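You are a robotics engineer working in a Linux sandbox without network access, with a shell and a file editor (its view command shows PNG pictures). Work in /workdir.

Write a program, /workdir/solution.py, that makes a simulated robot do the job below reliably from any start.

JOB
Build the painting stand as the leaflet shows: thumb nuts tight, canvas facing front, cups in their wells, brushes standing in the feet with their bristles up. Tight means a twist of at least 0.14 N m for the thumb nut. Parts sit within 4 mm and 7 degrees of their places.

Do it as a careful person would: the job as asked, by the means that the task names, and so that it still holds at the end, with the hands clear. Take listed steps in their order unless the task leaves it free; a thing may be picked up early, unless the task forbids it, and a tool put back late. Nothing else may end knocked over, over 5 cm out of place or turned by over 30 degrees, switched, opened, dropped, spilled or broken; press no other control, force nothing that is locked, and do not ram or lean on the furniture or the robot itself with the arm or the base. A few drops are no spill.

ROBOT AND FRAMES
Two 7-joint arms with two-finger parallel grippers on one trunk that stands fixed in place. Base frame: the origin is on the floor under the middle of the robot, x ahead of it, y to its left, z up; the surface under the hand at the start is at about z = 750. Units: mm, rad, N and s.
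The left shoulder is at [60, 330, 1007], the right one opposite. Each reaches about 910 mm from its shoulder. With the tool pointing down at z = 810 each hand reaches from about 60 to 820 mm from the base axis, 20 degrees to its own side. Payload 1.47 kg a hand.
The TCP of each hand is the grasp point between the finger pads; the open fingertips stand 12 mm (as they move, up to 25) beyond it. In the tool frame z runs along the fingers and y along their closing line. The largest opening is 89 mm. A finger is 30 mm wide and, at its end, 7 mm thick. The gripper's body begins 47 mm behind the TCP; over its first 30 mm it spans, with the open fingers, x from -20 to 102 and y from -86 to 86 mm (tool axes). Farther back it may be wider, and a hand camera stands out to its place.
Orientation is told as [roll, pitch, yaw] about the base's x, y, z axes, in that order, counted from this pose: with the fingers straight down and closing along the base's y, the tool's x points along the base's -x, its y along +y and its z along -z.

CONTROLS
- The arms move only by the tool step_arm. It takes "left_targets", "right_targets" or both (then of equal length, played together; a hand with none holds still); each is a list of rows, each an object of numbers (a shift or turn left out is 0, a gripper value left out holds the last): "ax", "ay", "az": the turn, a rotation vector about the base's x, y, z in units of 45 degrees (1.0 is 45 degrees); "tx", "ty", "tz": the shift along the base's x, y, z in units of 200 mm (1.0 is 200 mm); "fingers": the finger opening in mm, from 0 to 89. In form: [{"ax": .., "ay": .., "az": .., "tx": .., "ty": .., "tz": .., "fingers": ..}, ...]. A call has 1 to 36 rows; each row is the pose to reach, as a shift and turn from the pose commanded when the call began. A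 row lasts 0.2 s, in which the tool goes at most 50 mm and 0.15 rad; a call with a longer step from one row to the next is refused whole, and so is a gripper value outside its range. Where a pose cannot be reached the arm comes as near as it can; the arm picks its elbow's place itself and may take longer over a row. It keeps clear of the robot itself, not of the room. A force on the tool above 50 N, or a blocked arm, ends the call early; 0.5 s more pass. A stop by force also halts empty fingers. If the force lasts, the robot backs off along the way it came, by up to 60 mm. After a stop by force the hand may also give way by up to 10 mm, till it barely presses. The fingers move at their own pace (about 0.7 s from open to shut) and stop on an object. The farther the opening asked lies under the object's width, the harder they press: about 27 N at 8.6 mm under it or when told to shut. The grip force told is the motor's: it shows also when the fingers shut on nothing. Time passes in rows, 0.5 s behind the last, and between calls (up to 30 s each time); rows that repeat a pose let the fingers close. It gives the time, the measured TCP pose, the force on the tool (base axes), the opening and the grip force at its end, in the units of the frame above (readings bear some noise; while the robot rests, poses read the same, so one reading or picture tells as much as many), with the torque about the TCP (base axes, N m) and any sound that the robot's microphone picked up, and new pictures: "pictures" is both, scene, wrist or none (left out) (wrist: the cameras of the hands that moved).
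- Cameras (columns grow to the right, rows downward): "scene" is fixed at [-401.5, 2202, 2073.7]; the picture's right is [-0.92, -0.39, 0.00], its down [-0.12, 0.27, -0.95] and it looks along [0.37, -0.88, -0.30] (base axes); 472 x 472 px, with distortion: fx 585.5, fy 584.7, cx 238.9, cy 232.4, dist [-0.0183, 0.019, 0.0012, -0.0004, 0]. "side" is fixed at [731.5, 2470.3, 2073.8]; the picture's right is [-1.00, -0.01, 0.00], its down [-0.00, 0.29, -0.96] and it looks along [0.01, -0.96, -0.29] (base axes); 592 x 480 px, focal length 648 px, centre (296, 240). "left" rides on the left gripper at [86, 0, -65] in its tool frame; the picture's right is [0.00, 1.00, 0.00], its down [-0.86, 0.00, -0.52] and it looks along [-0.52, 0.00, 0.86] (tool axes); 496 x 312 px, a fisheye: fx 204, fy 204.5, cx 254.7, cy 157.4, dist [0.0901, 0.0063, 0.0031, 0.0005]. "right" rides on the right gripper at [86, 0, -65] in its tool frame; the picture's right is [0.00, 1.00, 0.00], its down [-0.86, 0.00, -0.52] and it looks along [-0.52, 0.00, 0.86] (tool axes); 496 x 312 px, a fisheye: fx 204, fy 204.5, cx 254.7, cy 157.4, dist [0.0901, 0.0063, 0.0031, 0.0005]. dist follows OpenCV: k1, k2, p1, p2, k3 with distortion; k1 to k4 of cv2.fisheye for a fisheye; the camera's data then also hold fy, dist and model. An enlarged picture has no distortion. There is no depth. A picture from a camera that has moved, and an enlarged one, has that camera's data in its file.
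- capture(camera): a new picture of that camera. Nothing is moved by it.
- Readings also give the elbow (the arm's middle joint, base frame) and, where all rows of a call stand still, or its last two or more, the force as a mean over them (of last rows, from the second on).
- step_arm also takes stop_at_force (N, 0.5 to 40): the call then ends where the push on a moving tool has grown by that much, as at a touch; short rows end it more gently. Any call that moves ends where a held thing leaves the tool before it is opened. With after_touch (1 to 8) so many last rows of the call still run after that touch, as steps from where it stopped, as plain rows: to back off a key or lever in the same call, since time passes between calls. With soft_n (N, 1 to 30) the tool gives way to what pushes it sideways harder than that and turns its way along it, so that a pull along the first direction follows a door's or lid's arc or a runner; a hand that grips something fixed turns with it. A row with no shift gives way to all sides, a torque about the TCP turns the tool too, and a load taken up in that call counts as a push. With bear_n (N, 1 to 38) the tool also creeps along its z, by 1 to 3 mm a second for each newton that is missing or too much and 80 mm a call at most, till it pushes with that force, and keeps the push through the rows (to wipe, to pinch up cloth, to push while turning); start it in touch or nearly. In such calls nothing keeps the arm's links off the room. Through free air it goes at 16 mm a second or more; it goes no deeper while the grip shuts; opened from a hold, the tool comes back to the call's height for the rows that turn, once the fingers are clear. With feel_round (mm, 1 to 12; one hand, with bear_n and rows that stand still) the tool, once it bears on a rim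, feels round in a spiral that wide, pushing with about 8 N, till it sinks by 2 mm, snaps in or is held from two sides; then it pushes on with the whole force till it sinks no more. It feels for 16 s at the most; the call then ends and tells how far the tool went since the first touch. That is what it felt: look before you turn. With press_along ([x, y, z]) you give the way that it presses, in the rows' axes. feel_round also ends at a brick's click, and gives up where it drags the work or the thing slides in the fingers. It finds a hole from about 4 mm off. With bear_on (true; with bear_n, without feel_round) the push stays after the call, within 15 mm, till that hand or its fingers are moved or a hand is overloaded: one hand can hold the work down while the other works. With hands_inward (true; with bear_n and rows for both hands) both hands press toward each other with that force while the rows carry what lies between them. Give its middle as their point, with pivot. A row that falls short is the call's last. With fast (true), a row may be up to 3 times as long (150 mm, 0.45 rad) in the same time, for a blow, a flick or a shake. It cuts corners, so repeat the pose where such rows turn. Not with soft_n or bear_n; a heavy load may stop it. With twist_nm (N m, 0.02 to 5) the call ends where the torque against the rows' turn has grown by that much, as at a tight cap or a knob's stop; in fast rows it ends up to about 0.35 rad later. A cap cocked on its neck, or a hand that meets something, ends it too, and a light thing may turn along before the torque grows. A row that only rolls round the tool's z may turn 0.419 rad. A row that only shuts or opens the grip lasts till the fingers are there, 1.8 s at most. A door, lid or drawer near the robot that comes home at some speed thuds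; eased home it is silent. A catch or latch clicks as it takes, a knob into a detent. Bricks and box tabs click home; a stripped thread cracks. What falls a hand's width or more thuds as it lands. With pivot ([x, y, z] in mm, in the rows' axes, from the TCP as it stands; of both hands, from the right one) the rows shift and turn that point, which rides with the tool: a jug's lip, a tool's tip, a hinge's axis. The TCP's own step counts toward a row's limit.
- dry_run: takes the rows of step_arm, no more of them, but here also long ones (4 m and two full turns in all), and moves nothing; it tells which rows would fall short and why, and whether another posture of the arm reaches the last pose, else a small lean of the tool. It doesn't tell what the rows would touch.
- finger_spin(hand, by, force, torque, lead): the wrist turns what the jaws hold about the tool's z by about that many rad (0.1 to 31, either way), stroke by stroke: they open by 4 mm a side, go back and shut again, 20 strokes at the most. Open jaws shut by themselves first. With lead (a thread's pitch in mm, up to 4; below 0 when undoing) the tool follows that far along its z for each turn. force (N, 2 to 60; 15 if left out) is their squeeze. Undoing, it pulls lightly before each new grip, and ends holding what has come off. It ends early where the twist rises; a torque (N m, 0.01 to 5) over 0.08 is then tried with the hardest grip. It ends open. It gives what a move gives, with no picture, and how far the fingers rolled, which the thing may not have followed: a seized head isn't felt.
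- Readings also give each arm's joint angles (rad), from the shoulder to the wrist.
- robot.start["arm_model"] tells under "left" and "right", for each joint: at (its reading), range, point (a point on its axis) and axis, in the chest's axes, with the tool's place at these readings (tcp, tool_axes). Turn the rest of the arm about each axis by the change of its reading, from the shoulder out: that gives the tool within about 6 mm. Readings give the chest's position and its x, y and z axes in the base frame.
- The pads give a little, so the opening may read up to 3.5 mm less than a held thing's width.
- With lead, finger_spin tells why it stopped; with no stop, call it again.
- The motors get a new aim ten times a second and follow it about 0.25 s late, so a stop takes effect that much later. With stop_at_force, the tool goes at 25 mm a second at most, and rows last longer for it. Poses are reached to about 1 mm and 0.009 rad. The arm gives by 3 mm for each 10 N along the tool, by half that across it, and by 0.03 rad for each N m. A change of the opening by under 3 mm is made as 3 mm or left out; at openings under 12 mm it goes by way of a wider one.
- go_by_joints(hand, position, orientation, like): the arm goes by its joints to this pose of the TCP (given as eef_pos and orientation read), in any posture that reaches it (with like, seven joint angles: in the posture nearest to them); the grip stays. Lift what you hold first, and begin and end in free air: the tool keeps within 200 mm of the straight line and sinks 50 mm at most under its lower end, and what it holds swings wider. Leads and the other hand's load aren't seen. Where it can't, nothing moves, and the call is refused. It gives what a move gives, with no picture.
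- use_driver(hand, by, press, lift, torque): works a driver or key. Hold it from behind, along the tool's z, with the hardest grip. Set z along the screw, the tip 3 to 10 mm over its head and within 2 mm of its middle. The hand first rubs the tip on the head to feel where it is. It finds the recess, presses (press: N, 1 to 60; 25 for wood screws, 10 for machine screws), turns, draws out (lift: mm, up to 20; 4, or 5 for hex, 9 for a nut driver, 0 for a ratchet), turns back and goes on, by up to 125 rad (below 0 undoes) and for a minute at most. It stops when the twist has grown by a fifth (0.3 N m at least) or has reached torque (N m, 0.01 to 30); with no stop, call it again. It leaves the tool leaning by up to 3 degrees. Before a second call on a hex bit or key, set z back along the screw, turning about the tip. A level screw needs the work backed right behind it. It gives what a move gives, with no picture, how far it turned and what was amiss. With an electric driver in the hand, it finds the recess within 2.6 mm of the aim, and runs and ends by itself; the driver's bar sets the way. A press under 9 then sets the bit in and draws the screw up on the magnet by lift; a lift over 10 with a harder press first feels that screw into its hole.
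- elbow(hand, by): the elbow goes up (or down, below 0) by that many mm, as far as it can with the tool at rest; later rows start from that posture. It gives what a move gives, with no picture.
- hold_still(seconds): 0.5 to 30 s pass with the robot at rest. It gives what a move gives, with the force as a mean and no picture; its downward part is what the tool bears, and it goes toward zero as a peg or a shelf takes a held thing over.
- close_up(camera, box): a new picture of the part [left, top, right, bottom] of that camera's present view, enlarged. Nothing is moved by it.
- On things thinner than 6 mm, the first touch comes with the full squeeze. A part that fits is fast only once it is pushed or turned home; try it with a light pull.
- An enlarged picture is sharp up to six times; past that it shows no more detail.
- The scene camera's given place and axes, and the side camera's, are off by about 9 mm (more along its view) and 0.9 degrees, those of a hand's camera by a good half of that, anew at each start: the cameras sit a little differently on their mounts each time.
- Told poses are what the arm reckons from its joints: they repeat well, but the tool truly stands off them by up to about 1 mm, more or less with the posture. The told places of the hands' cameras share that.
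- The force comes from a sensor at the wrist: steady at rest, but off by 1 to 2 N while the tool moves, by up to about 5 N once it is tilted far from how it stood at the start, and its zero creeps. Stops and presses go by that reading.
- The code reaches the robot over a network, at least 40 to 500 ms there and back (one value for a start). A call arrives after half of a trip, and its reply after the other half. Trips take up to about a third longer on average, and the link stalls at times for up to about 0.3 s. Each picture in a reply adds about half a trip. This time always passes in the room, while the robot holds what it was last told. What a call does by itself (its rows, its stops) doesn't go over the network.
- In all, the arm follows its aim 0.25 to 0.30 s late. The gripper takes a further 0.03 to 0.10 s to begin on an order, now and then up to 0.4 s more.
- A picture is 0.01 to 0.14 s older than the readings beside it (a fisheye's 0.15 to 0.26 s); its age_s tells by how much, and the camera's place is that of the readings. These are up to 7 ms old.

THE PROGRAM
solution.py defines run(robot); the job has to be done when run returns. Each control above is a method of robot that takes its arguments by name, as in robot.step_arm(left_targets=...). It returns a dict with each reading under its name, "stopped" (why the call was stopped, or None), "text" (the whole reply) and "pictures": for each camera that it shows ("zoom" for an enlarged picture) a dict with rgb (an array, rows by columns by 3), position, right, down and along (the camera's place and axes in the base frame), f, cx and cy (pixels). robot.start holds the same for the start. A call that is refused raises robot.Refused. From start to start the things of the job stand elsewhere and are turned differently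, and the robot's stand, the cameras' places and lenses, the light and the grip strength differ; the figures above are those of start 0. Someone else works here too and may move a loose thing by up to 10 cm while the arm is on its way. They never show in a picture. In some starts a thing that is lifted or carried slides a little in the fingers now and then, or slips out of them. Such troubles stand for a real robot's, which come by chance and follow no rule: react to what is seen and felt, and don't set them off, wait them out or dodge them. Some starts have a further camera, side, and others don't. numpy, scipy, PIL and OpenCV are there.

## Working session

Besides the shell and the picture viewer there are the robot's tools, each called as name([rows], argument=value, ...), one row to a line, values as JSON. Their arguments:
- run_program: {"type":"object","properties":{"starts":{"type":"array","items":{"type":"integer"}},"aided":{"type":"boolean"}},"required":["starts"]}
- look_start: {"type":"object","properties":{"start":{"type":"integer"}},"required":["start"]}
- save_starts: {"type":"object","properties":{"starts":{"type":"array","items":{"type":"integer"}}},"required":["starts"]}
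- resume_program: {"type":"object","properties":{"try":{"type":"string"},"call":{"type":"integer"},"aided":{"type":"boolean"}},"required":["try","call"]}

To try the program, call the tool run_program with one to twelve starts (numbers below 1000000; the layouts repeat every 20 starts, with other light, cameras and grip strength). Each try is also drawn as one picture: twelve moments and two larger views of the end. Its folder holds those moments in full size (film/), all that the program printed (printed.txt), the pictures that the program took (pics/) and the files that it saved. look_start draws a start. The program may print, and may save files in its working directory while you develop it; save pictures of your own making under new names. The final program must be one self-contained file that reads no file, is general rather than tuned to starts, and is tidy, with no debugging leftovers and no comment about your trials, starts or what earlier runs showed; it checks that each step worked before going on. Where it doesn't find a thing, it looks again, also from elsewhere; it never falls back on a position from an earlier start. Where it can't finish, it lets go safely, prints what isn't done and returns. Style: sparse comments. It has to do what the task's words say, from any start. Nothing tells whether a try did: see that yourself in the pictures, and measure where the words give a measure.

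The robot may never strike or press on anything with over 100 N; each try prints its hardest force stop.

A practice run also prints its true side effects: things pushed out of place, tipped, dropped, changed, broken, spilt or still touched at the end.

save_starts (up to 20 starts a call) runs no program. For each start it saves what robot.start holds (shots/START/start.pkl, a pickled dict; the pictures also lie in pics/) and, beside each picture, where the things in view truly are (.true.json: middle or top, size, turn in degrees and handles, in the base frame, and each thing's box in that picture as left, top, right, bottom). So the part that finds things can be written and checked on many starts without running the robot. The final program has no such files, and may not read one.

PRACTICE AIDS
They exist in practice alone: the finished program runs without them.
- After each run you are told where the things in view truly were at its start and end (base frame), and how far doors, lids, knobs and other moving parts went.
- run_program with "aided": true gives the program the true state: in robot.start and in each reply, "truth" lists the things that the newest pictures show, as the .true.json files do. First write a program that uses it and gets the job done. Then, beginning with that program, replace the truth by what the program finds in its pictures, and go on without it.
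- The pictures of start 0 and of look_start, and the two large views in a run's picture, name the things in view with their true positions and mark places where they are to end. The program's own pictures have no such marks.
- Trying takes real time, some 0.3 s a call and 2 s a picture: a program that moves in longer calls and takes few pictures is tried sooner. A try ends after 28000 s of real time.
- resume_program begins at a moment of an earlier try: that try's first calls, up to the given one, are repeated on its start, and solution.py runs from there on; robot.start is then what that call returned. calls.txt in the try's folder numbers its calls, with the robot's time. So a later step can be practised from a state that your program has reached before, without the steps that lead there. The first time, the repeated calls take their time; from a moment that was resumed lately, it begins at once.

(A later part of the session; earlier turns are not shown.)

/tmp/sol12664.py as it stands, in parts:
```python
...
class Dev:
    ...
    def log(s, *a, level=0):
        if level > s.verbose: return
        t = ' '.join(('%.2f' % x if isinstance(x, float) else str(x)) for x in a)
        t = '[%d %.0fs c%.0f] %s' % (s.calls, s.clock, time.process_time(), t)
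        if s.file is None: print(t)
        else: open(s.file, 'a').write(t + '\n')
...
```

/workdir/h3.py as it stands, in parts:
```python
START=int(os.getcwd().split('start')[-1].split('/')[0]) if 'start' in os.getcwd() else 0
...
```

View /workdir/v/a.png

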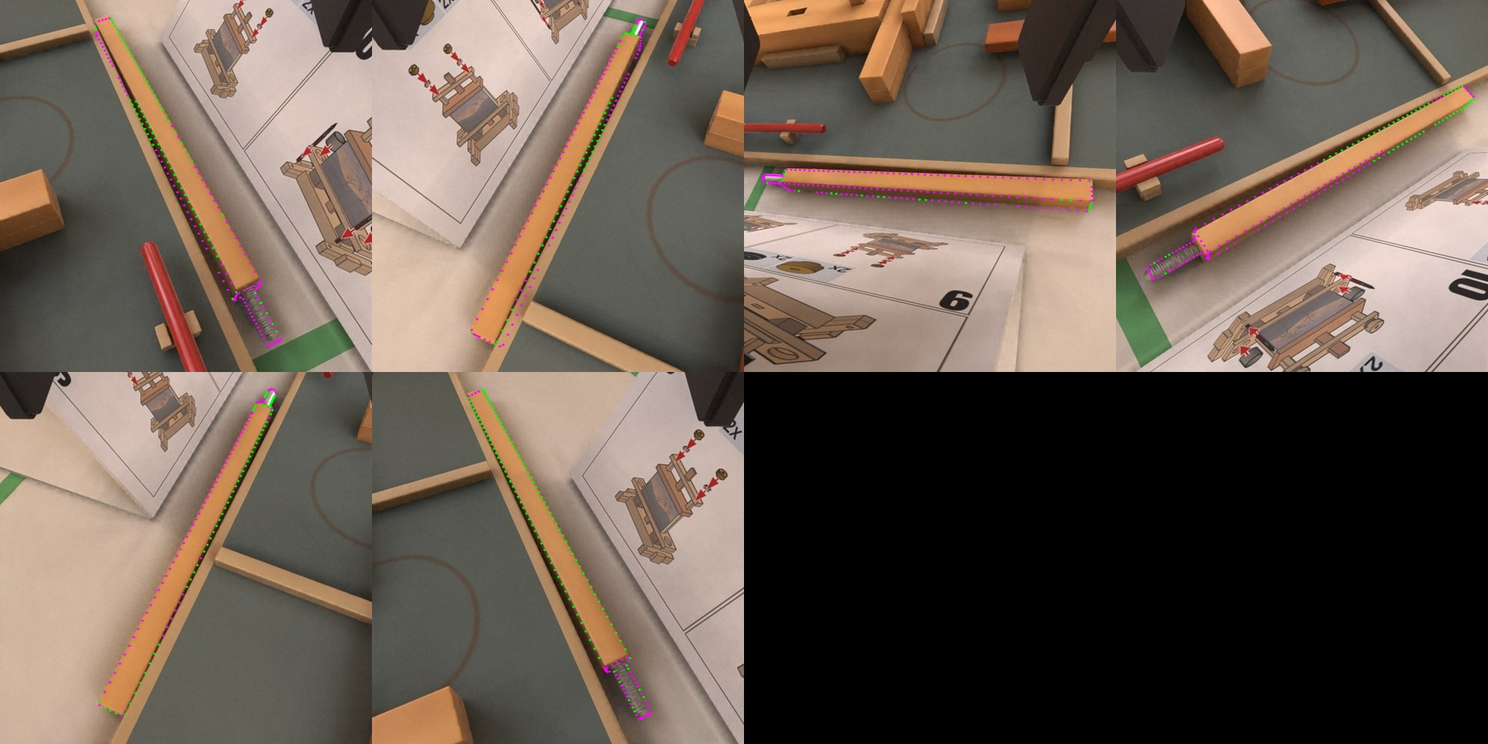

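```bash
cd /workdir && for s in 0 2 3 5 6 9 11 13 16 18; do echo "--- $s"; grep -E "DROP|found (post|brush|canvas|ledge).*(False|True) (False|True)$|inspect|\] push|TROUBLE|STOPPED|DETOUR|HAND|roll" runs/026_start$s/log.txt | awk '/DROP post/{on=1} /===== .*block/{on=0} on' | grep -E "post" | sed -E 's/ +/ /g; s/\[ /[/g; s/ \]/]/g; s/ [0-9]+s c[0-9]+\]/]/' | grep -v "purpose" | cut -c1-170; done
```

```text
--- 0
[209] DROP post aimed at [671. 142. 835.] w 2.50
[226] found post [675.4 142.97 755.56] [1. -0. 0.] 0.88 0.06 True True
[261] push post left [675.4 142.97 755.56] [-2.3 -110.98 0.] [6.51 51.59 0.] [-1. 0.02 -0. 0.02 1. 0. -0. -0. -1.]
[279] inspect post [-2.11 -1.5 0.01 0. -0. -5.7] 0.87 0.01 True [1. -0. -0.]
[286] inspect post [-1.89 -1.46 0.01 0. -0. -5.23] 0.90 0.04 True [1. -0. -0.]
[286] plan post left DETOUR cost 4.37 tip [3. -0. 37.] w 12.00 pick z [0. 0. -1.] put z [0. -0. -1.] x [0. -1. 0.] up [1. -0. -0.] [1. -0. -0.]
--- 2
[284] DROP post aimed at [719. 161. 810.] w 2.50
[325] found post [719.44 164.65 755.56] [1. -0. 0.] 0.80 0.08 True False
[335] inspect post [0.18 0.11 0. 0. 0. -1.28] 0.73 0.04 True [1. -0. 0.]
[341] inspect post [0.54 -0.04 -0.01 0. 0. -0.9] 0.81 0.05 True [1. -0. 0.]
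[388] push post left [719.98 164.61 755.55] [-1.65 -110.99 0.] [11.22 93.33 0.] [0.01 0.97 -0.26 1. -0.01 0. -0. -0.26 -0.97]
[406] inspect post [-4.79 -15.63 0.03 0. -0. -57.71] 0.63 0.02 True [1. -0. 0.]
[413] inspect post [-3.53 18.69 0.03 0. 0. 3084.24] 0.56 0.28 True [1. -0. -0.]
[413] push post left [721.49 272.61 755.58] [2.32 110.98 0.] [13.18 -17.62 0.] [1. -0.02 -0. -0.02 -1. 0. 0. 0. -1.]
[430] inspect post [-6.87 -34.94 0.02 0. -0. -3090.22] 0.59 0.06 True [1. -0. 0.]
[437] inspect post [-6.05 -36.3 0.01 -0. -0. -3090.52] 0.70 0.06 True [1. 0. 0.]
[437] push post left [720.57 222.11 755.58] [2.31 110.98 0.] [9.59 -12.81 0.] [-0.02 -1. -0. -1. 0.02 0. 0. -0. -1.]
[454] inspect post [-4.54 -7.29 -0.01 -0. -0.01 33.18] 0.72 0.02 True [1. -0. 0.]
[461] inspect post [-4.07 -7.51 -0.02 -0. -0. 33.35] 0.83 0.05 True [1. 0. 0.]
[461] push post left [719.95 205.1 755.55] [-2.34 -110.98 0.] [13.4 31.25 0.] [-1. 0.02 -0. 0.02 0.97 -0.26 -0.01 -0.26 -0.97]
[478] inspect post [-4.25 -12.8 0.01 0. -0. -39.73] 0.89 0.08 True [1. -0. 0.]
[478] push post left [721.62 219.88 755.56] [-0.84 -111. 0.] [20.24 91.79 0.] [0.02 0.98 -0.18 0.98 0.01 0.18 0.18 -0.18 -0.97]
[493] inspect post [-2.05 -0.94 0.02 0. -0. -82.21] 0.66 0.00 True [1. -0. 0.]
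[499] inspect post [-1.24 -12.67 0.02 0. 0. -82.07] 0.73 0.02 True [1. -0. -0.]
--- 3
[252] DROP post aimed at [668. 194. 827.] w 2.50
[269] found post [664.05 200.36 766.] [0.9 -0.43 0.09] 0.82 0.07 False True
[310] plan post left DETOUR cost 5.41 tip [3. -0. 27.] w 12.00 pick z [0.43 -0.09 -0.9] put z [0. -0. -1.] x [0. -1. 0.] up [0.9 -0.43 0.09] [1. -0. -0.]
[323] TROUBLE right post the fingers did not close on the post as they should
[331] inspect post [2.49 -0.8 -8.56 93.64 442.33 23.53] 0.88 0.06 True [1. 0. -0.]
[331] push post left [667.5 198.3 756.03] [-1.19 110.99 0.] [10.82 -93.37 0.] [0.01 -1. -0. -0.97 -0.01 -0.26 0.26 0. -0.97]
[347] inspect post [-0.18 30.98 0. 0.01 0. -3104.87] 0.91 0.02 True [1. 0. 0.]
[354] inspect post [0.34 9.13 -0.01 0. -0. 37.] 0.87 0.01 True [1. -0. -0.]
[354] push post left [672.5 118.1 756.02] [-0.4 -111. 0.] [13.61 17.29 0.] [-1. 0. -0. 0. 1. 0. -0. -0. -1.]
[370] inspect post [-3.88 -1.77 -0. -0. -0. -32.58] 0.90 0.04 True [1. -0. 0.]
[376] inspect post [-3.75 -1.83 -0.02 -0. -0.01 -31.01] 0.83 0.02 True [1. -0. 0.]
[376] plan post left DETOUR cost 3.79 tip [0. 0. 65.] w 12.00 pick z [0. -0. -1.] put z [0. -0. -1.] x [0. -1. 0.] up [1. -0. 0.] [1. -0. -0.]
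[416] DROP post aimed at [667. -22. 808.] w 2.50
[440] found post [702.11 -27.45 756.02] [1. 0. -0.] 0.89 0.10 True True
--- 5
[233] DROP post L 294.71 at [521. -14. 925.] w 2.50
[244] inspect post [-2.86 2.27 -3.52 35.48 -338.93 -66.09] -0.17 inf False [0.33 0.05 0.94]
[251] inspect post [-9.73 0.23 -1.07 19.34 21.7 -33.81] -0.17 inf False [-0.02 0.02 1.]
[312] found post [655.79 -155.58 753.] [0.35 -0.94 -0.01] 0.67 0.01 False False
[320] inspect post [-8.98 -0.02 -3.4 0. 0. 0.] -1.27 inf False [0.35 -0.94 -0.01]
[320] found post [378.89 -680.93 762.68] [1. -0. -0.] 0.47 0.03 True False
[327] inspect post [-1.14 -2.67 -4.51 -11.13 15.92 8.99] -0.02 inf False [1. -0.01 0.02]
[338] found post [657.31 -26.38 747.1] [-0.95 -0.31 -0.] 0.77 0.04 False False
[346] inspect post [0.27 -2.31 4.83 6.34 -214.92 2.04] 0.62 0.05 False [-0.86 -0.51 0.]
[352] inspect post [-1.05 -2.03 3.08 0.4 353.63 -2.24] 0.56 0.08 False [-1. 0.03 -0.]
[515] TROUBLE left post the left post does not go in
[605] TROUBLE left post the left post does not sit in its place
[611] inspect post [-0.04 0.64 2.02 -804.1 74.54 200.07] -0.14 inf False [-0.14 -0.7 0.7]
[618] inspect post [1.09 -1.28 -3.45 -45.03 365.48 -131.68] -0.26 inf False [-0.35 -0.07 0.93]
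[640] found post [608.05 -53.34 789.91] [-0.96 -0.05 -0.27] 0.90 0.07 False True
[705] TROUBLE left post the left post does not sit in its place
[712] inspect post [-0.4 2.46 1.01 5.24 375.48 -26.27] -0.09 inf False [-0.36 -0. 0.93]
[719] inspect post [-1.29 2.18 -2.32 12.22 398.19 -50.91] -0.17 inf False [-0.39 0. 0.92]
[741] found post [545.61 -16.1 805.81] [-0.93 0.04 0.35] 0.86 0.03 False False
[747] inspect post [-0.24 -0.18 0.07 -1.06 -4.92 -1.39] 0.86 0.09 False [-0.94 0.04 0.35]
[759] TROUBLE left post the post is not between the fingers
[780] found post [544.31 -17.72 805.46] [-0.03 -0.93 0.36] 0.88 0.06 False True
[855] TROUBLE left post the left post does not sit in its place
[862] inspect post [5.75 -4.24 -0.27 -26.78 205.69 -8.01] -0.47 inf False [-0.2 -0.05 0.98]
[869] inspect post [3.87 -2.9 -0.34 -20.77 352.91 -11.49] -0.14 inf False [-0.35 -0.02 0.94]
[890] found post [477.13 -174.11 804.16] [0.94 -0.01 0.33] 0.79 0.06 False False
[896] inspect post [-1.41 -1.19 -9.7 86.7 -18.15 -2.47] 0.78 0.13 False [0.97 -0.02 0.25]
[904] inspect post [-0.91 -0.59 -9.75 79.84 -40.55 5.15] 0.84 0.10 False [0.97 -0.04 0.25]
[1050] TROUBLE left post the left post does not go in
[1127] TROUBLE left post the left post does not sit in its place
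[1127] STOPPED the left post could not be built in
[1134] inspect post [-1.05 2.44 2.32 12.83 384.43 41.23] -0.14 inf False [-0.37 0.01 0.93]
[1156] found post [436.31 -1.36 788.93] [0.67 0.71 -0.23] 0.94 0.07 False True
--- 6
[181] DROP post aimed at [570. 32. 835.] w 2.40
[203] found post [569.92 58.32 755.77] [1. 0.08 -0.01] 0.88 0.02 False False
[213] inspect post [-0.58 -23.92 0.24 127.99 -13.19 -3137.54] 0.85 0.10 True [1. -0. 0.]
[249] push post left [569.34 34.4 756.01] [-2.88 -110.96 0.] [13.99 16.98 0.] [-1. 0.03 0. 0.03 1. -0. 0. 0. -1.]
[268] inspect post [-5.13 -9.42 -0. -0. -0. -43.76] 0.82 0.06 True [1. -0. 0.]
[268] push post left [570. 38.92 756.01] [-2.08 -110.98 0.] [13.33 31.28 0.] [0.02 1. 0. 1. -0.02 -0. 0. -0. -1.]
[283] inspect post [-4.51 21.13 0.02 -0.01 -0. 3115.88] 0.91 0.03 True [1. 0. 0.]
[289] inspect post [-4.22 -0.61 0.01 0. -0.01 -25.78] 0.85 0.03 True [1. -0. 0.]
[289] push post left [571.63 65.9 756.02] [-0.96 111. 0.] [5.73 -93.82 0.] [0.01 -1. 0. -1. -0.01 -0. -0. 0. -1.]
[308] inspect post [-0.11 2.15 -0. 0. -0. 25.8] 0.90 0.05 True [1. -0. -0.]
[308] plan post left DETOUR cost 3.65 tip [0. 0. 75.] w 12.00 pick z [0. 0. -1.] put z [0. -0. -1.] x [0. -1. 0.] up [1. -0. -0.] [1. -0. -0.]
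--- 9
[240] DROP post L 141.59 at [645. 324. 886.] w 2.00
[259] found post [624.52 321.12 782.4] [0.99 -0.12 -0.01] 0.79 0.06 False False
[265] inspect post [0.09 0.35 0.13 -18.06 7.29 4.1] 0.74 0.05 False [0.99 -0.1 0.]
[272] inspect post [0.11 0.46 -0.07 -6.36 -6.69 4.21] 0.81 0.08 False [0.99 -0.12 0.]
--- 11
[196] DROP post aimed at [582. -0. 821.] w 2.30
[219] found post [583.42 2.1 756.68] [1. -0.05 0.01] 0.86 0.03 False False
[229] inspect post [-0.49 -0.21 -0.95 9.6 48.54 8.02] 0.92 0.05 True [1. -0. -0.]
[263] push post left [582.92 1.89 755.73] [-0.93 111. 0.] [-6.51 -147.86 0.] [0.01 -1. -0. -1. -0.01 -0. -0. -0. -1.]
[284] inspect post [1.96 -0.97 0.01 0. -0. -32.17] 0.87 0.04 True [1. -0. -0.]
[293] inspect post [2.27 -0.82 0. 0. 0. -32.37] 0.85 0.06 True [1. -0. -0.]
[293] push post right [584.06 -142.63 755.73] [-2.54 110.97 0.] [7.07 -93.73 0.] [-1. -0.02 -0. -0.02 0.97 -0.26 0.01 -0.26 -0.97]
[310] inspect post [-0.03 0.49 0. -0. 0. 21.82] 0.89 0.07 True [1. 0. 0.]
--- 13
[263] DROP post aimed at [670. 77. 842.] w 2.40
[283] found post [696.21 76.01 757.12] [0.9 -0.43 -0.01] 0.87 0.07 False True
[332] push post left [696.21 76.01 757.12] [1.67 111.05 0.] [-17.68 -146.94 0.] [-0.03 -0.98 0.18 -0.98 -0. -0.18 0.18 -0.19 -0.97]
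[356] inspect post [-5.13 5.36 -1.53 -22.95 445.9 -85.8] 0.86 0.00 True [1. -0. 0.]
[364] inspect post [-5.12 5.47 -1.53 -23.3 445.87 -84.24] 0.89 0.02 True [1. -0. -0.]
--- 16
[202] DROP post L 108.86 at [649. 167. 881.] w 2.50
[219] found post [642.9 180.96 778.68] [0.03 0.99 0.1] 0.95 0.11 False True
--- 18
[275] DROP post aimed at [573. 145. 847.] w 2.60
[294] found post [595.72 146.05 755.72] [1. 0. -0.] 0.89 0.07 True True
[330] push post left [595.72 146.05 755.72] [1.44 -110.99 0.] [-2.77 213.98 0.] [-1. -0.01 -0. -0.01 1. -0. 0. -0. -1.]
[348] inspect post [0.94 0.37 -0. -0. -0. 4.42] 0.91 0.06 True [1. -0. 0.]
[363] DROP post aimed at [585. 56. 829.] w 1.90
[384] found post [595.28 82.85 757.24] [0.63 -0.78 0.] 0.87 0.04 False False
[394] inspect post [1.99 -22.32 0.39 2434.66 104.51 1970.68] 0.96 0.09 False [0.63 0.78 0.]
[394] push post left [597.27 60.52 757.63] [-4.49 110.92 0.] [-13.74 -213.56 0.] [0.02 -0.98 0.18 -0.98 -0.06 -0.18 0.19 -0.18 -0.97]
[415] inspect post [-5. 3.08 0.64 -0. 0. -96.68] 0.90 0.05 True [-0. 1. 0.]
[423] inspect post [-6.8 25.16 0.63 3116.28 397.99 0.01] 0.87 0.13 True [0. -1. -0.]
[423] push post right [591.82 -122.32 755.7] [1. -89. 0.] [15.95 1.26 0.] [0.9 0.16 -0.41 -0.02 -0.91 -0.41 -0.44 0.37 -0.82]
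[442] inspect post [0.72 -22.78 0.01 3115.05 407.55 -0.] 0.87 0.09 True [-0. 1. 0.]
```

```bash
cd /workdir && cat > lg.sh <<'E'
#!/bin/sh
# lg.sh RUN START FROM TO : compact log between call numbers
awk -v a=$3 -v b=$4 '{n=substr($1,2)+0} n>=a && n<=b' runs/$1_start$2/log.txt | sed -E 's/ +/ /g; s/\[ /[/g; s/ \]/]/g; s/ [0-9]+s c[0-9]+\]/]/' | cut -c1-${5:-200}
E
chmod +x lg.sh; grep -n "===== canvas" runs/026_start18/log.txt | head -2; grep "found canvas" runs/026_start18/log.txt;  awk '/===== canvas/{on=1} /===== left cup/{on=0} on' runs/026_start18/log.txt | sed -E 's/ +/ /g' | cut -c1-200; cat src/60_look.py
```

```text
204:[631 983s c112] ===== canvas
212:[757 1230s c312] ===== canvas
[88 118s c45] found canvas [ 537.83 -231.39  811.72] [ 0. -0.  1.] 0.96 0.54 True True
[655 1012s c134] found canvas [ 531.95 -230.35  812.01] [-0.17 -0.    0.98] 0.72 0.24 False False
[795 1300s c337] found canvas [ 531.57 -230.75  811.9 ] [-0.18  0.    0.98] 0.74 0.24 False False
[894 1520s c457] found canvas [ 531.48 -230.73  811.97] [-0.18  0.    0.98] 0.73 0.22 False False
[631 983s c112] ===== canvas
[631 983s c114] plan canvas right direct cost 2.70 tip [ 0. 0. 19.] w 16.00 pick z [ 0. 0.26 -0.97] put z [ 0. 0.26 -0.97] x [-0. -0.97 -0.26] up [ 0. -0. 1.] [ 0. -0. 1.]
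[638 996s c114] take canvas [ 0.59 0.44 -0.04 0.02 -0.12 -13.28] 0.28
[638 996s c114] TROUBLE canvas the canvas is not where it was
[638 996s c114] search canvas [ 537.83 -231.39 761.72]
[655 1012s c134] found canvas [ 531.95 -230.35 812.01] [-0.17 -0. 0.98] 0.72 0.24 False False
[663 1047s c136] inspect canvas [ -1.1 -0.38 2.53 -548.34 10.25 3092.86] 0.53 0.24 False [ 0.17 -0.01 0.98]
[670 1059s c139] inspect canvas [ -1.18 -0.49 2.3 -542.36 4.29 3091.22] 0.53 0.24 False [ 0.17 -0. 0.99]
[757 1230s c312] ===== canvas
[795 1300s c337] found canvas [ 531.57 -230.75 811.9 ] [-0.18 0. 0.98] 0.74 0.24 False False
[802 1340s c339] inspect canvas [ -1.09 0.21 0.66 551.17 -14.93 -3091.09] 0.44 0.22 False [ 0.17 -0.01 0.98]
[809 1352s c342] inspect canvas [ -0.88 -0.16 2.21 547.17 -12.1 -3092.6 ] 0.55 0.24 False [ 0.17 -0. 0.99]
[856 1448s c431] TROUBLE canvas no loose canvas is to be found
[856 1448s c431] ===== canvas
[894 1520s c457] found canvas [ 531.48 -230.73 811.97] [-0.18 0. 0.98] 0.73 0.22 False False
[901 1559s c459] inspect canvas [ -0.62 -0.07 2.65 552.52 -16.96 -3090.35] 0.53 0.24 False [ 0.17 -0.01 0.98]
[908 1573s c461] inspect canvas [ -0.63 -0.22 2.29 549.55 -12.92 -3092.26] 0.53 0.24 False [ 0.17 -0. 0.99]
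[955 1668s c549] TROUBLE canvas no loose canvas is to be found
[955 1668s c549] STOPPED the canvas could not be built in


# ---------------------------------------------------------------- looking

class Rig:
    """The robot and what it knows of the room."""

    def __init__(self, robot):
        self.robot = robot
        self.arms = [Arm(self, name, robot.start) for name in HANDS]
        self.parts, self.beam, self.props, self.pushes = [], None, Boxes(), []
        self.fixed = self.bed = self.hiding = self.level = self.middle = self.sheet = None

    def furnish(self, clutter=0.0):
        """Sets out the board, the jig and the leaflet around the beam, and unknown things up to that height.
        Till the leaflet is found, a wide berth behind the board is left for it."""
        self.middle = self.beam.place.copy()
        self.level = pose(self.middle, turn(turn_of(self.beam.T)[2] * Z))
        sheet, wide = (self.level @ pose((158, 50, -BOARD)), 285) if self.sheet is None else (self.sheet, 214)
        easel = (Boxes.spans(((-2, 30), (-wide, wide), (0, 308))).at(SHEET_LEAN)
                 + Boxes.spans(((2, 210), (-wide, wide), (0, 6)), ((70, 210), (-wide, wide), (0, 110))))
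        around = Boxes.spans(((-BOARD_X, BOARD_X), (-BOARD_Y, BOARD_Y), (-30, -TOUCH)), ((-31, 31), (-47, 47), (-5, 12)),
                             ((-25, 25), (-127, 127), (-5, 12)), ((-2000, 2000), (-2000, 2000), (-500, clutter - BOARD - TOUCH)))
        trunk = Boxes.spans(((-80, 60), (-70, 70), (700, 1560)), *[((-10, 130), (y - 70, y + 70), (700, 1000)) for y in (-330, 330)])
        self.fixed = around.at(self.level) + easel.at(sheet) + trunk
        jig = [span for s in (-1, 1) for span in (((s * 25, s * 30), (-45, 45), (-5, 11)), ((-24, 24), (s * 121, s * 126), (-5, 11)))]
        self.bed = self.hiding = Boxes.spans(*jig, ((1 - BOARD_X, BOARD_X - 1), (1 - BOARD_Y, BOARD_Y - 1), (-30, -1.5)),
                                             ((-2000, 2000), (-2000, 2000), (-500, -1.5 - BOARD))).at(self.level)
        if self.sheet is not None:
            self.hiding = self.bed + Boxes.spans(((3, 5), (-208, 208), (8, 298))).at(self.sheet @ SHEET_LEAN)

    def ground(self, spot):
        """The height of the board or the table there."""
        x, y = apply(inv(self.beam.T), np.r_[spot[:2], self.middle[2]])[:2]
        return self.middle[2] - (0 if abs(x) < BOARD_X and abs(y) < BOARD_Y else BOARD)

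    def blind(self, *parts):
        """What can hide these parts."""
        return Boxes.join([self.hiding] + [p.kind.opaque.at(p.T) for p in self.parts if p not in parts])


TABLE, TABLE_X, BOARD, BOARD_X, BOARD_Y = 750.0, 215.0, 12.0, 134.0, 440.0
CLUTTER, TOUCH, LEVEL = 112.0, 0.8, 1e-5
SHEET_LEAN = spin(28 * DEG * Y)
GRID = np.array([(0, 100.4 * k, z) for k in range(-2, 3) for z in range(16, 277, 8)]
                + [(0, y, 13 + 88 * k) for k in range(4) for y in range(-196, 200, 8)])


def open_up(arm):
    """Opens the empty hand as far as there is room, which clears its camera's view."""
    boxes = Room(arm).boxes
    for opening in () if arm.load else (OPEN, 60.0, 40.0):
        if opening > arm.width + 8 and hand_boxes(opening).at(arm.T).gap(boxes) > 5:
            arm.grip(opening)


def park(arm):
    spot = np.array([300, 400 * arm.side, arm.rig.middle[2] + 330])
    if norm(arm.T[:3, 3] - spot) < 30:
        return
    poses = np.array([pose(spot, turn(t * DEG * Z) @ TOOL_DOWN) for t in (0, 60, -60, 120, -120)])
    q, cost = reachable(arm, poses, Room(arm), arm.q)
    travel(arm, q.reshape(-1, 7)[(cost + 2 * strides(q, arm.q)).argmin()])
    open_up(arm)


def visit(arm, postures):
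    """Goes to the first of the postures that a way leads to; tells whether there was one."""
    for q in itertools.islice(postures, 3):
        try:
            travel(arm, q)
            return True
        except NoWay:
            pass
    return False


def camera_axes(azimuth, elevation, roll=0, dip=0):
    """Of a camera that looks from that side and height (degrees), rolled and dipped."""
    a, e = azimuth * DEG, elevation * DEG
    along = -np.array([np.cos(e) * np.cos(a), np.cos(e) * np.sin(a), np.sin(e)])
    right = unit(cross(Z, along))
    return np.c_[right, cross(along, right), along] @ turn(roll * DEG * Z) @ turn(dip * DEG * X), along


def look_from(arm, cameras):
    """Puts the camera at one of these poses, by choice an early one; tells whether it could."""
    room = Room(arm)
    q, cost = reachable(arm, np.array(cameras) @ inv(CAMERA), room, arm.q)
    q, cost = q.reshape(-1, 7), (cost + strides(q, arm.q) + np.arange(len(q))[:, None]).ravel()
    cost[room.gaps(q, arm.boxes) < 30] = np.inf
    return visit(arm, (q[k] for k in np.argsort(cost) if np.isfinite(cost[k])))


def find_beam(rig):
    """Finds the base beam; gives the arm that saw it best."""
    for spot in (None, (330, 200), (450, 130), (250, 300)):
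        found = []
        for arm in rig.arms:
            if spot:
                arm.move(raised(arm.aim, max(TABLE + 380 - arm.aim[2, 3], 0)))
                arm.move(pose((spot[0], spot[1] * arm.side, TABLE + 380), TOOL_DOWN))
            view = arm.whole_view()
            for _, T in Chart([view], TABLE + BOARD + 14, (250, -400), (850, 400)).suggest(KIT['beam'], Z, lambda _: TABLE + BOARD, 4):
                T = T @ spin(np.pi * Z) if T[0, 0] < 0 else T
                beam, *ledges = [settled(KIT[name], T @ F, [view], Boxes(), 9, None, (12, 12, 2, 0.01, 0.01, 0.1)) for name, F in
                                 (('beam', np.eye(4)), ('ledge', pose(7 * Z)), ('ledge', pose(7 * Z, turn(np.pi * Z))))]
                if beam.score > max(0.7, *(ledge.score for ledge in ledges)):
                    found.append((beam.worth, pose(np.r_[beam.T[:2, 3], TABLE + BOARD], turn(turn_of(beam.T)[2] * Z)), arm))
        dev.log('beam', [(round(float(w)), T[:3, 3].round().tolist(), a.name) for w, T, a in found])
        if found:
            _, T, arm = max(found, key=lambda f: f[0])
            rig.beam = Part(KIT['beam'], T)
            rig.beam.built = True
            rig.parts.append(rig.beam)
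            rig.furnish(CLUTTER)
            return arm
    raise Trouble('the base beam is not in sight')


def calibrate(arm):
    """Finds how the camera sits on its mount and how it tints, from views of the beam from many sides."""
    rig = arm.rig
    beam, views = rig.beam, []
    halves = [Boxes.spans(((-24, 24), y, (0, BEAM_TOP))).corners() for y in ((-120, 0), (0, 120))]
    park(arm.other)
    for azimuth, *others in ((180, 85, 0, -20), (180, 35, 0, 0), (110, 40, 0, 0), (90, 88, 0, -20), (180, 70, 180, 0)):
        axes, along = camera_axes(arm.side * azimuth, *others)
        if look_from(arm, [pose(apply(beam.T, BEAM_TOP * Z) - far * along, axes) for far in (210, 250, 290)]):
            views += arm.close_ups(*[apply(beam.T, half) for half in halves])
            body = Body(beam.kind, beam.T, (8, 8, 1, LEVEL, LEVEL, 0.02))
            fit([body], views, rig.blind(beam), 12 if len(views) < 7 else 5, mounts=True)
            beam.T = body.T
            dev.log('calibrate', arm.name, twist_between(np.eye(4), arm.eye.mount) * dev.K, beam.place, body.score)
    top = apply(beam.T, [(x, y, BEAM_TOP) for x in (-17, -12, 12, 17) for y in range(-80, 81, 10)])
    rgb = np.concatenate([view.sample(uv[view.inside(uv)][None])[0] for view in views
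                          for uv in [view.project(top)] if view.inside(uv).any()] + [np.zeros((0, 3))])
    if (rgb[:, 0] < 240).sum() > 20:
        arm.eye.tint = np.median(chroma(rgb[rgb[:, 0] < 240], PAINTS['beech']), 1)
    body = Body(beam.kind, raised(beam.T, TABLE + BOARD - beam.place[2]), (8, 8, 0.5, LEVEL, LEVEL, 0.02))
    traces = fit([body], views, rig.blind(beam), 1.5, (0.4, 0.001), True)
    dev.draw('calibrate', traces, views)
    dev.log('calibrated', arm.name, twist_between(np.eye(4), arm.eye.mount) * dev.K, body.T[:3, 3], turn_of(body.T) * 1e3, body.score, arm.eye.tint)
    if len(views) < 6 or body.score < 0.6:
        raise Trouble(f'the {arm.name} camera could not be lined up on the base beam')
    beam.T = beam.home = body.T
    rig.furnish(CLUTTER)


def place_of_sheet(views, near):
    """The pose of the leaflet's foot at which its printed grid meets the most dark lines, and the share that does."""
    lines = []
    for view in views:
        grey = cv2.GaussianBlur(view.rgb.min(2).astype(np.float32), (0, 0), 0.8)
        paper = cv2.morphologyEx(grey, cv2.MORPH_CLOSE, np.ones((7, 7)))
        lines.append(np.clip(((paper - grey) / (paper + 30) - 0.03) / 0.06, 0, 1).astype(np.float32))
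    for spans, slack in (((45, 130, 0.2), 7), ((9, 9, 0.03), 3)):
        steps = [np.arange(-span, span + 1e-6, slack * size) for span, size in zip(spans, (0.5, 0.5, 0.003))]
        poses = np.array([near @ pose((x, y, 0), turn(yaw * Z)) for x, y, yaw in itertools.product(*steps)])
        wide = [cv2.blur(cv2.dilate(line, np.ones((slack, slack))), (3, 3)) for line in lines]
        shares = []
        for some in np.array_split(poses @ SHEET_LEAN, len(poses) // 300 + 1):
            points = (GRID @ some[:, :3, :3].transpose(0, 2, 1) + some[:, None, :3, 3]).reshape(-1, 3)
            met = [cv2.remap(line, view.project(points).reshape(len(some), -1, 2).astype(np.float32), None, cv2.INTER_LINEAR)
                   for view, line in zip(views, wide)]
            shares += list(np.max(met, 0).mean(1))
        near = poses[np.argmax(shares)]
    return near, max(shares)


def find_leaflet(rig):
    """Finds where the leaflet stands behind the board."""
    near = rig.level @ pose((175, 50, -BOARD))
    grid = apply(near @ SHEET_LEAN, GRID)
    spot, views = grid.mean(0), []
    eyes = spot + sphere_of_eyes((25, 40), (380,))
    for arm in nearest_first(rig, spot):
        park(arm.other)
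        if visit(arm, vantages(arm, spot, eyes, 4 * unit(eyes - spot)[:, 0], Room(arm), grid[::9])):
            views += arm.close_ups(*[around(spot + y * Y, 140) for y in (-140, 0, 140)])
            dev.keep('leaflet', (rig, views))
            sheet, share = place_of_sheet(views, near)
            dev.log('leaflet', twist_between(near, sheet) * dev.K, share)
            if share > 0.45:
                rig.sheet = sheet
                return


def overlook(arm, spot):
    """Views of the table around the spot from straight above; none if the arm can't get there."""
    above = np.r_[spot[:2], arm.rig.middle[2]]
    cameras = [pose(above + shift, camera_axes(180 + yaw * arm.side, 89, 0, -18)[0])
               for shift in ((-20, 0, 430), (-60, 0, 400), (-120, 40 * arm.side, 380)) for yaw in (0, 25)]
    if not look_from(arm, cameras):
        return []
    arm.rest()
    return [arm.zoom(np.array([arm.lens['cx'] + column, row]), 60) for column in (-112, 0, 112) for row in (60, 172)]


def around(spot, radius):
    return spot + radius * np.r_[np.eye(3), -np.eye(3)]


def nearest_first(rig, spot):
    return sorted(rig.arms, key=lambda arm: norm(arm.chain.point[0] - spot))


def search(rig, kinds, spots, wary=True):
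    """Looks from above at one group of spots after another till parts of all these kinds are found; tells whether they
    were. If wary, a doubtful find counts only once a close look bears it out."""
    kinds, sights, phantoms = list(kinds), [], []
    for group in spots:
        for spot in group:
            for arm in nearest_first(rig, spot):
                park(arm.other)
                sights.append(overlook(arm, spot))
                if sights[-1]:
                    break
        dev.keep('survey', (rig, sights))
        least, allowed = FAINT if wary else LIKELY, len(phantoms) + 2
        for body in recognise(kinds, sights, rig):
            part = Part(body.shape, body.T)
            if body.score < least or len(phantoms) == allowed:
                continue
            if (part.kind not in kinds or overlap(part.kind, part.T, [(p.kind, p.T) for p in rig.parts])
                    or any(norm(part.place - b.T[:3, 3]) < 10 and body.score < b.score + 0.1 for b in phantoms)):
                continue
            part.found_at(body)
            rig.parts.append(part)
            dev.log('found', part.kind.name, part.place, body.T[2, :3], body.score, body.lead / body.count, part.flat, part.sure)
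            if wary and not part.sure and not inspect(rig, part):
                rig.parts.remove(part)
                phantoms.append(body)
                continue
            kinds.remove(part.kind)
            if part.flat and part.boxes.corners()[:, 2].min() > rig.middle[2] + part.kind.perch - 3 and not wary:
                rig.props += part.kind.props_at(part.T)
        if not kinds:
            break
    return not kinds


def whole_table(rig):
    return [[rig.middle + (x, y, 0) for x, y in group] for group in (
        ((0, 130), (0, 390), (0, -130), (0, -390)), ((170, -220), (170, -430)), ((170, 430), (-110, 250), (-110, -250)))]


def looks_at(rig, part):
    """Close-ups of a part from one side after another, each chosen to show its outline and its holes anew."""
    spot = part.place.copy()
    eyes = spot + sphere_of_eyes((35, 55, 80), (150 + 0.6 * norm(part.kind.high),))
    rims = apply(part.T, part.kind.table[part.kind.table[:, 13] > 0, :3])
    cost = np.zeros(len(eyes))
    for spots, radius in ((spot[None], 999), (rims, 1.5)) if len(rims) else ((spot[None], 999),):
        seen = in_sight(part, spots, radius, eyes, rig.blind(part))
        cost -= np.log((seen + 1) / (seen.max() + 1))
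    if part.kind.name == 'canvas':
        cost += 2 * unit(eyes - spot) @ part.T[:3, 0]
    for arm in nearest_first(rig, spot):
        park(arm.other)
        while visit(arm, vantages(arm, spot, eyes, cost, Room(arm), part.boxes.corners())):
            yield arm.close_ups(np.r_[part.boxes.corners(), around(spot, 35)])
            way = unit(apply(arm.T, CAMERA[:3, 3]) - spot)
            cost += 4 * np.maximum(unit(eyes - spot) @ way - 0.6, 0)


def close_looks(rig, part, count=2):
    return sum(itertools.islice(looks_at(rig, part), count), [])


def inspect(rig, part):
    """Takes close looks at how a loose part lies, more of them while that is in doubt; tells whether it is there."""
    others, looks, views = Boxes.join(p.kind.opaque.at(p.T) for p in rig.parts if p is not part), looks_at(rig, part), []
    for _ in range(2):
        views += sum(itertools.islice(looks, 2), [])
        body = Finder(rig, views, others, True).best_pose(part.kind, part.T, True)
        dev.keep('inspect', (rig, part, views))
        dev.draw('inspect', body.traces, views)
        dev.log('inspect', part.kind.name, twist_between(part.T, body.T) * dev.K, body.score, body.lead / (body.count + 1), body.flat, body.T[2, :3])
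        if body.score < 0.3 or is_sure(body):
            break
    if body.score > LIKELY:
        part.found_at(body)
        part.sure = part.inspected = True
    return body.score > LIKELY
```

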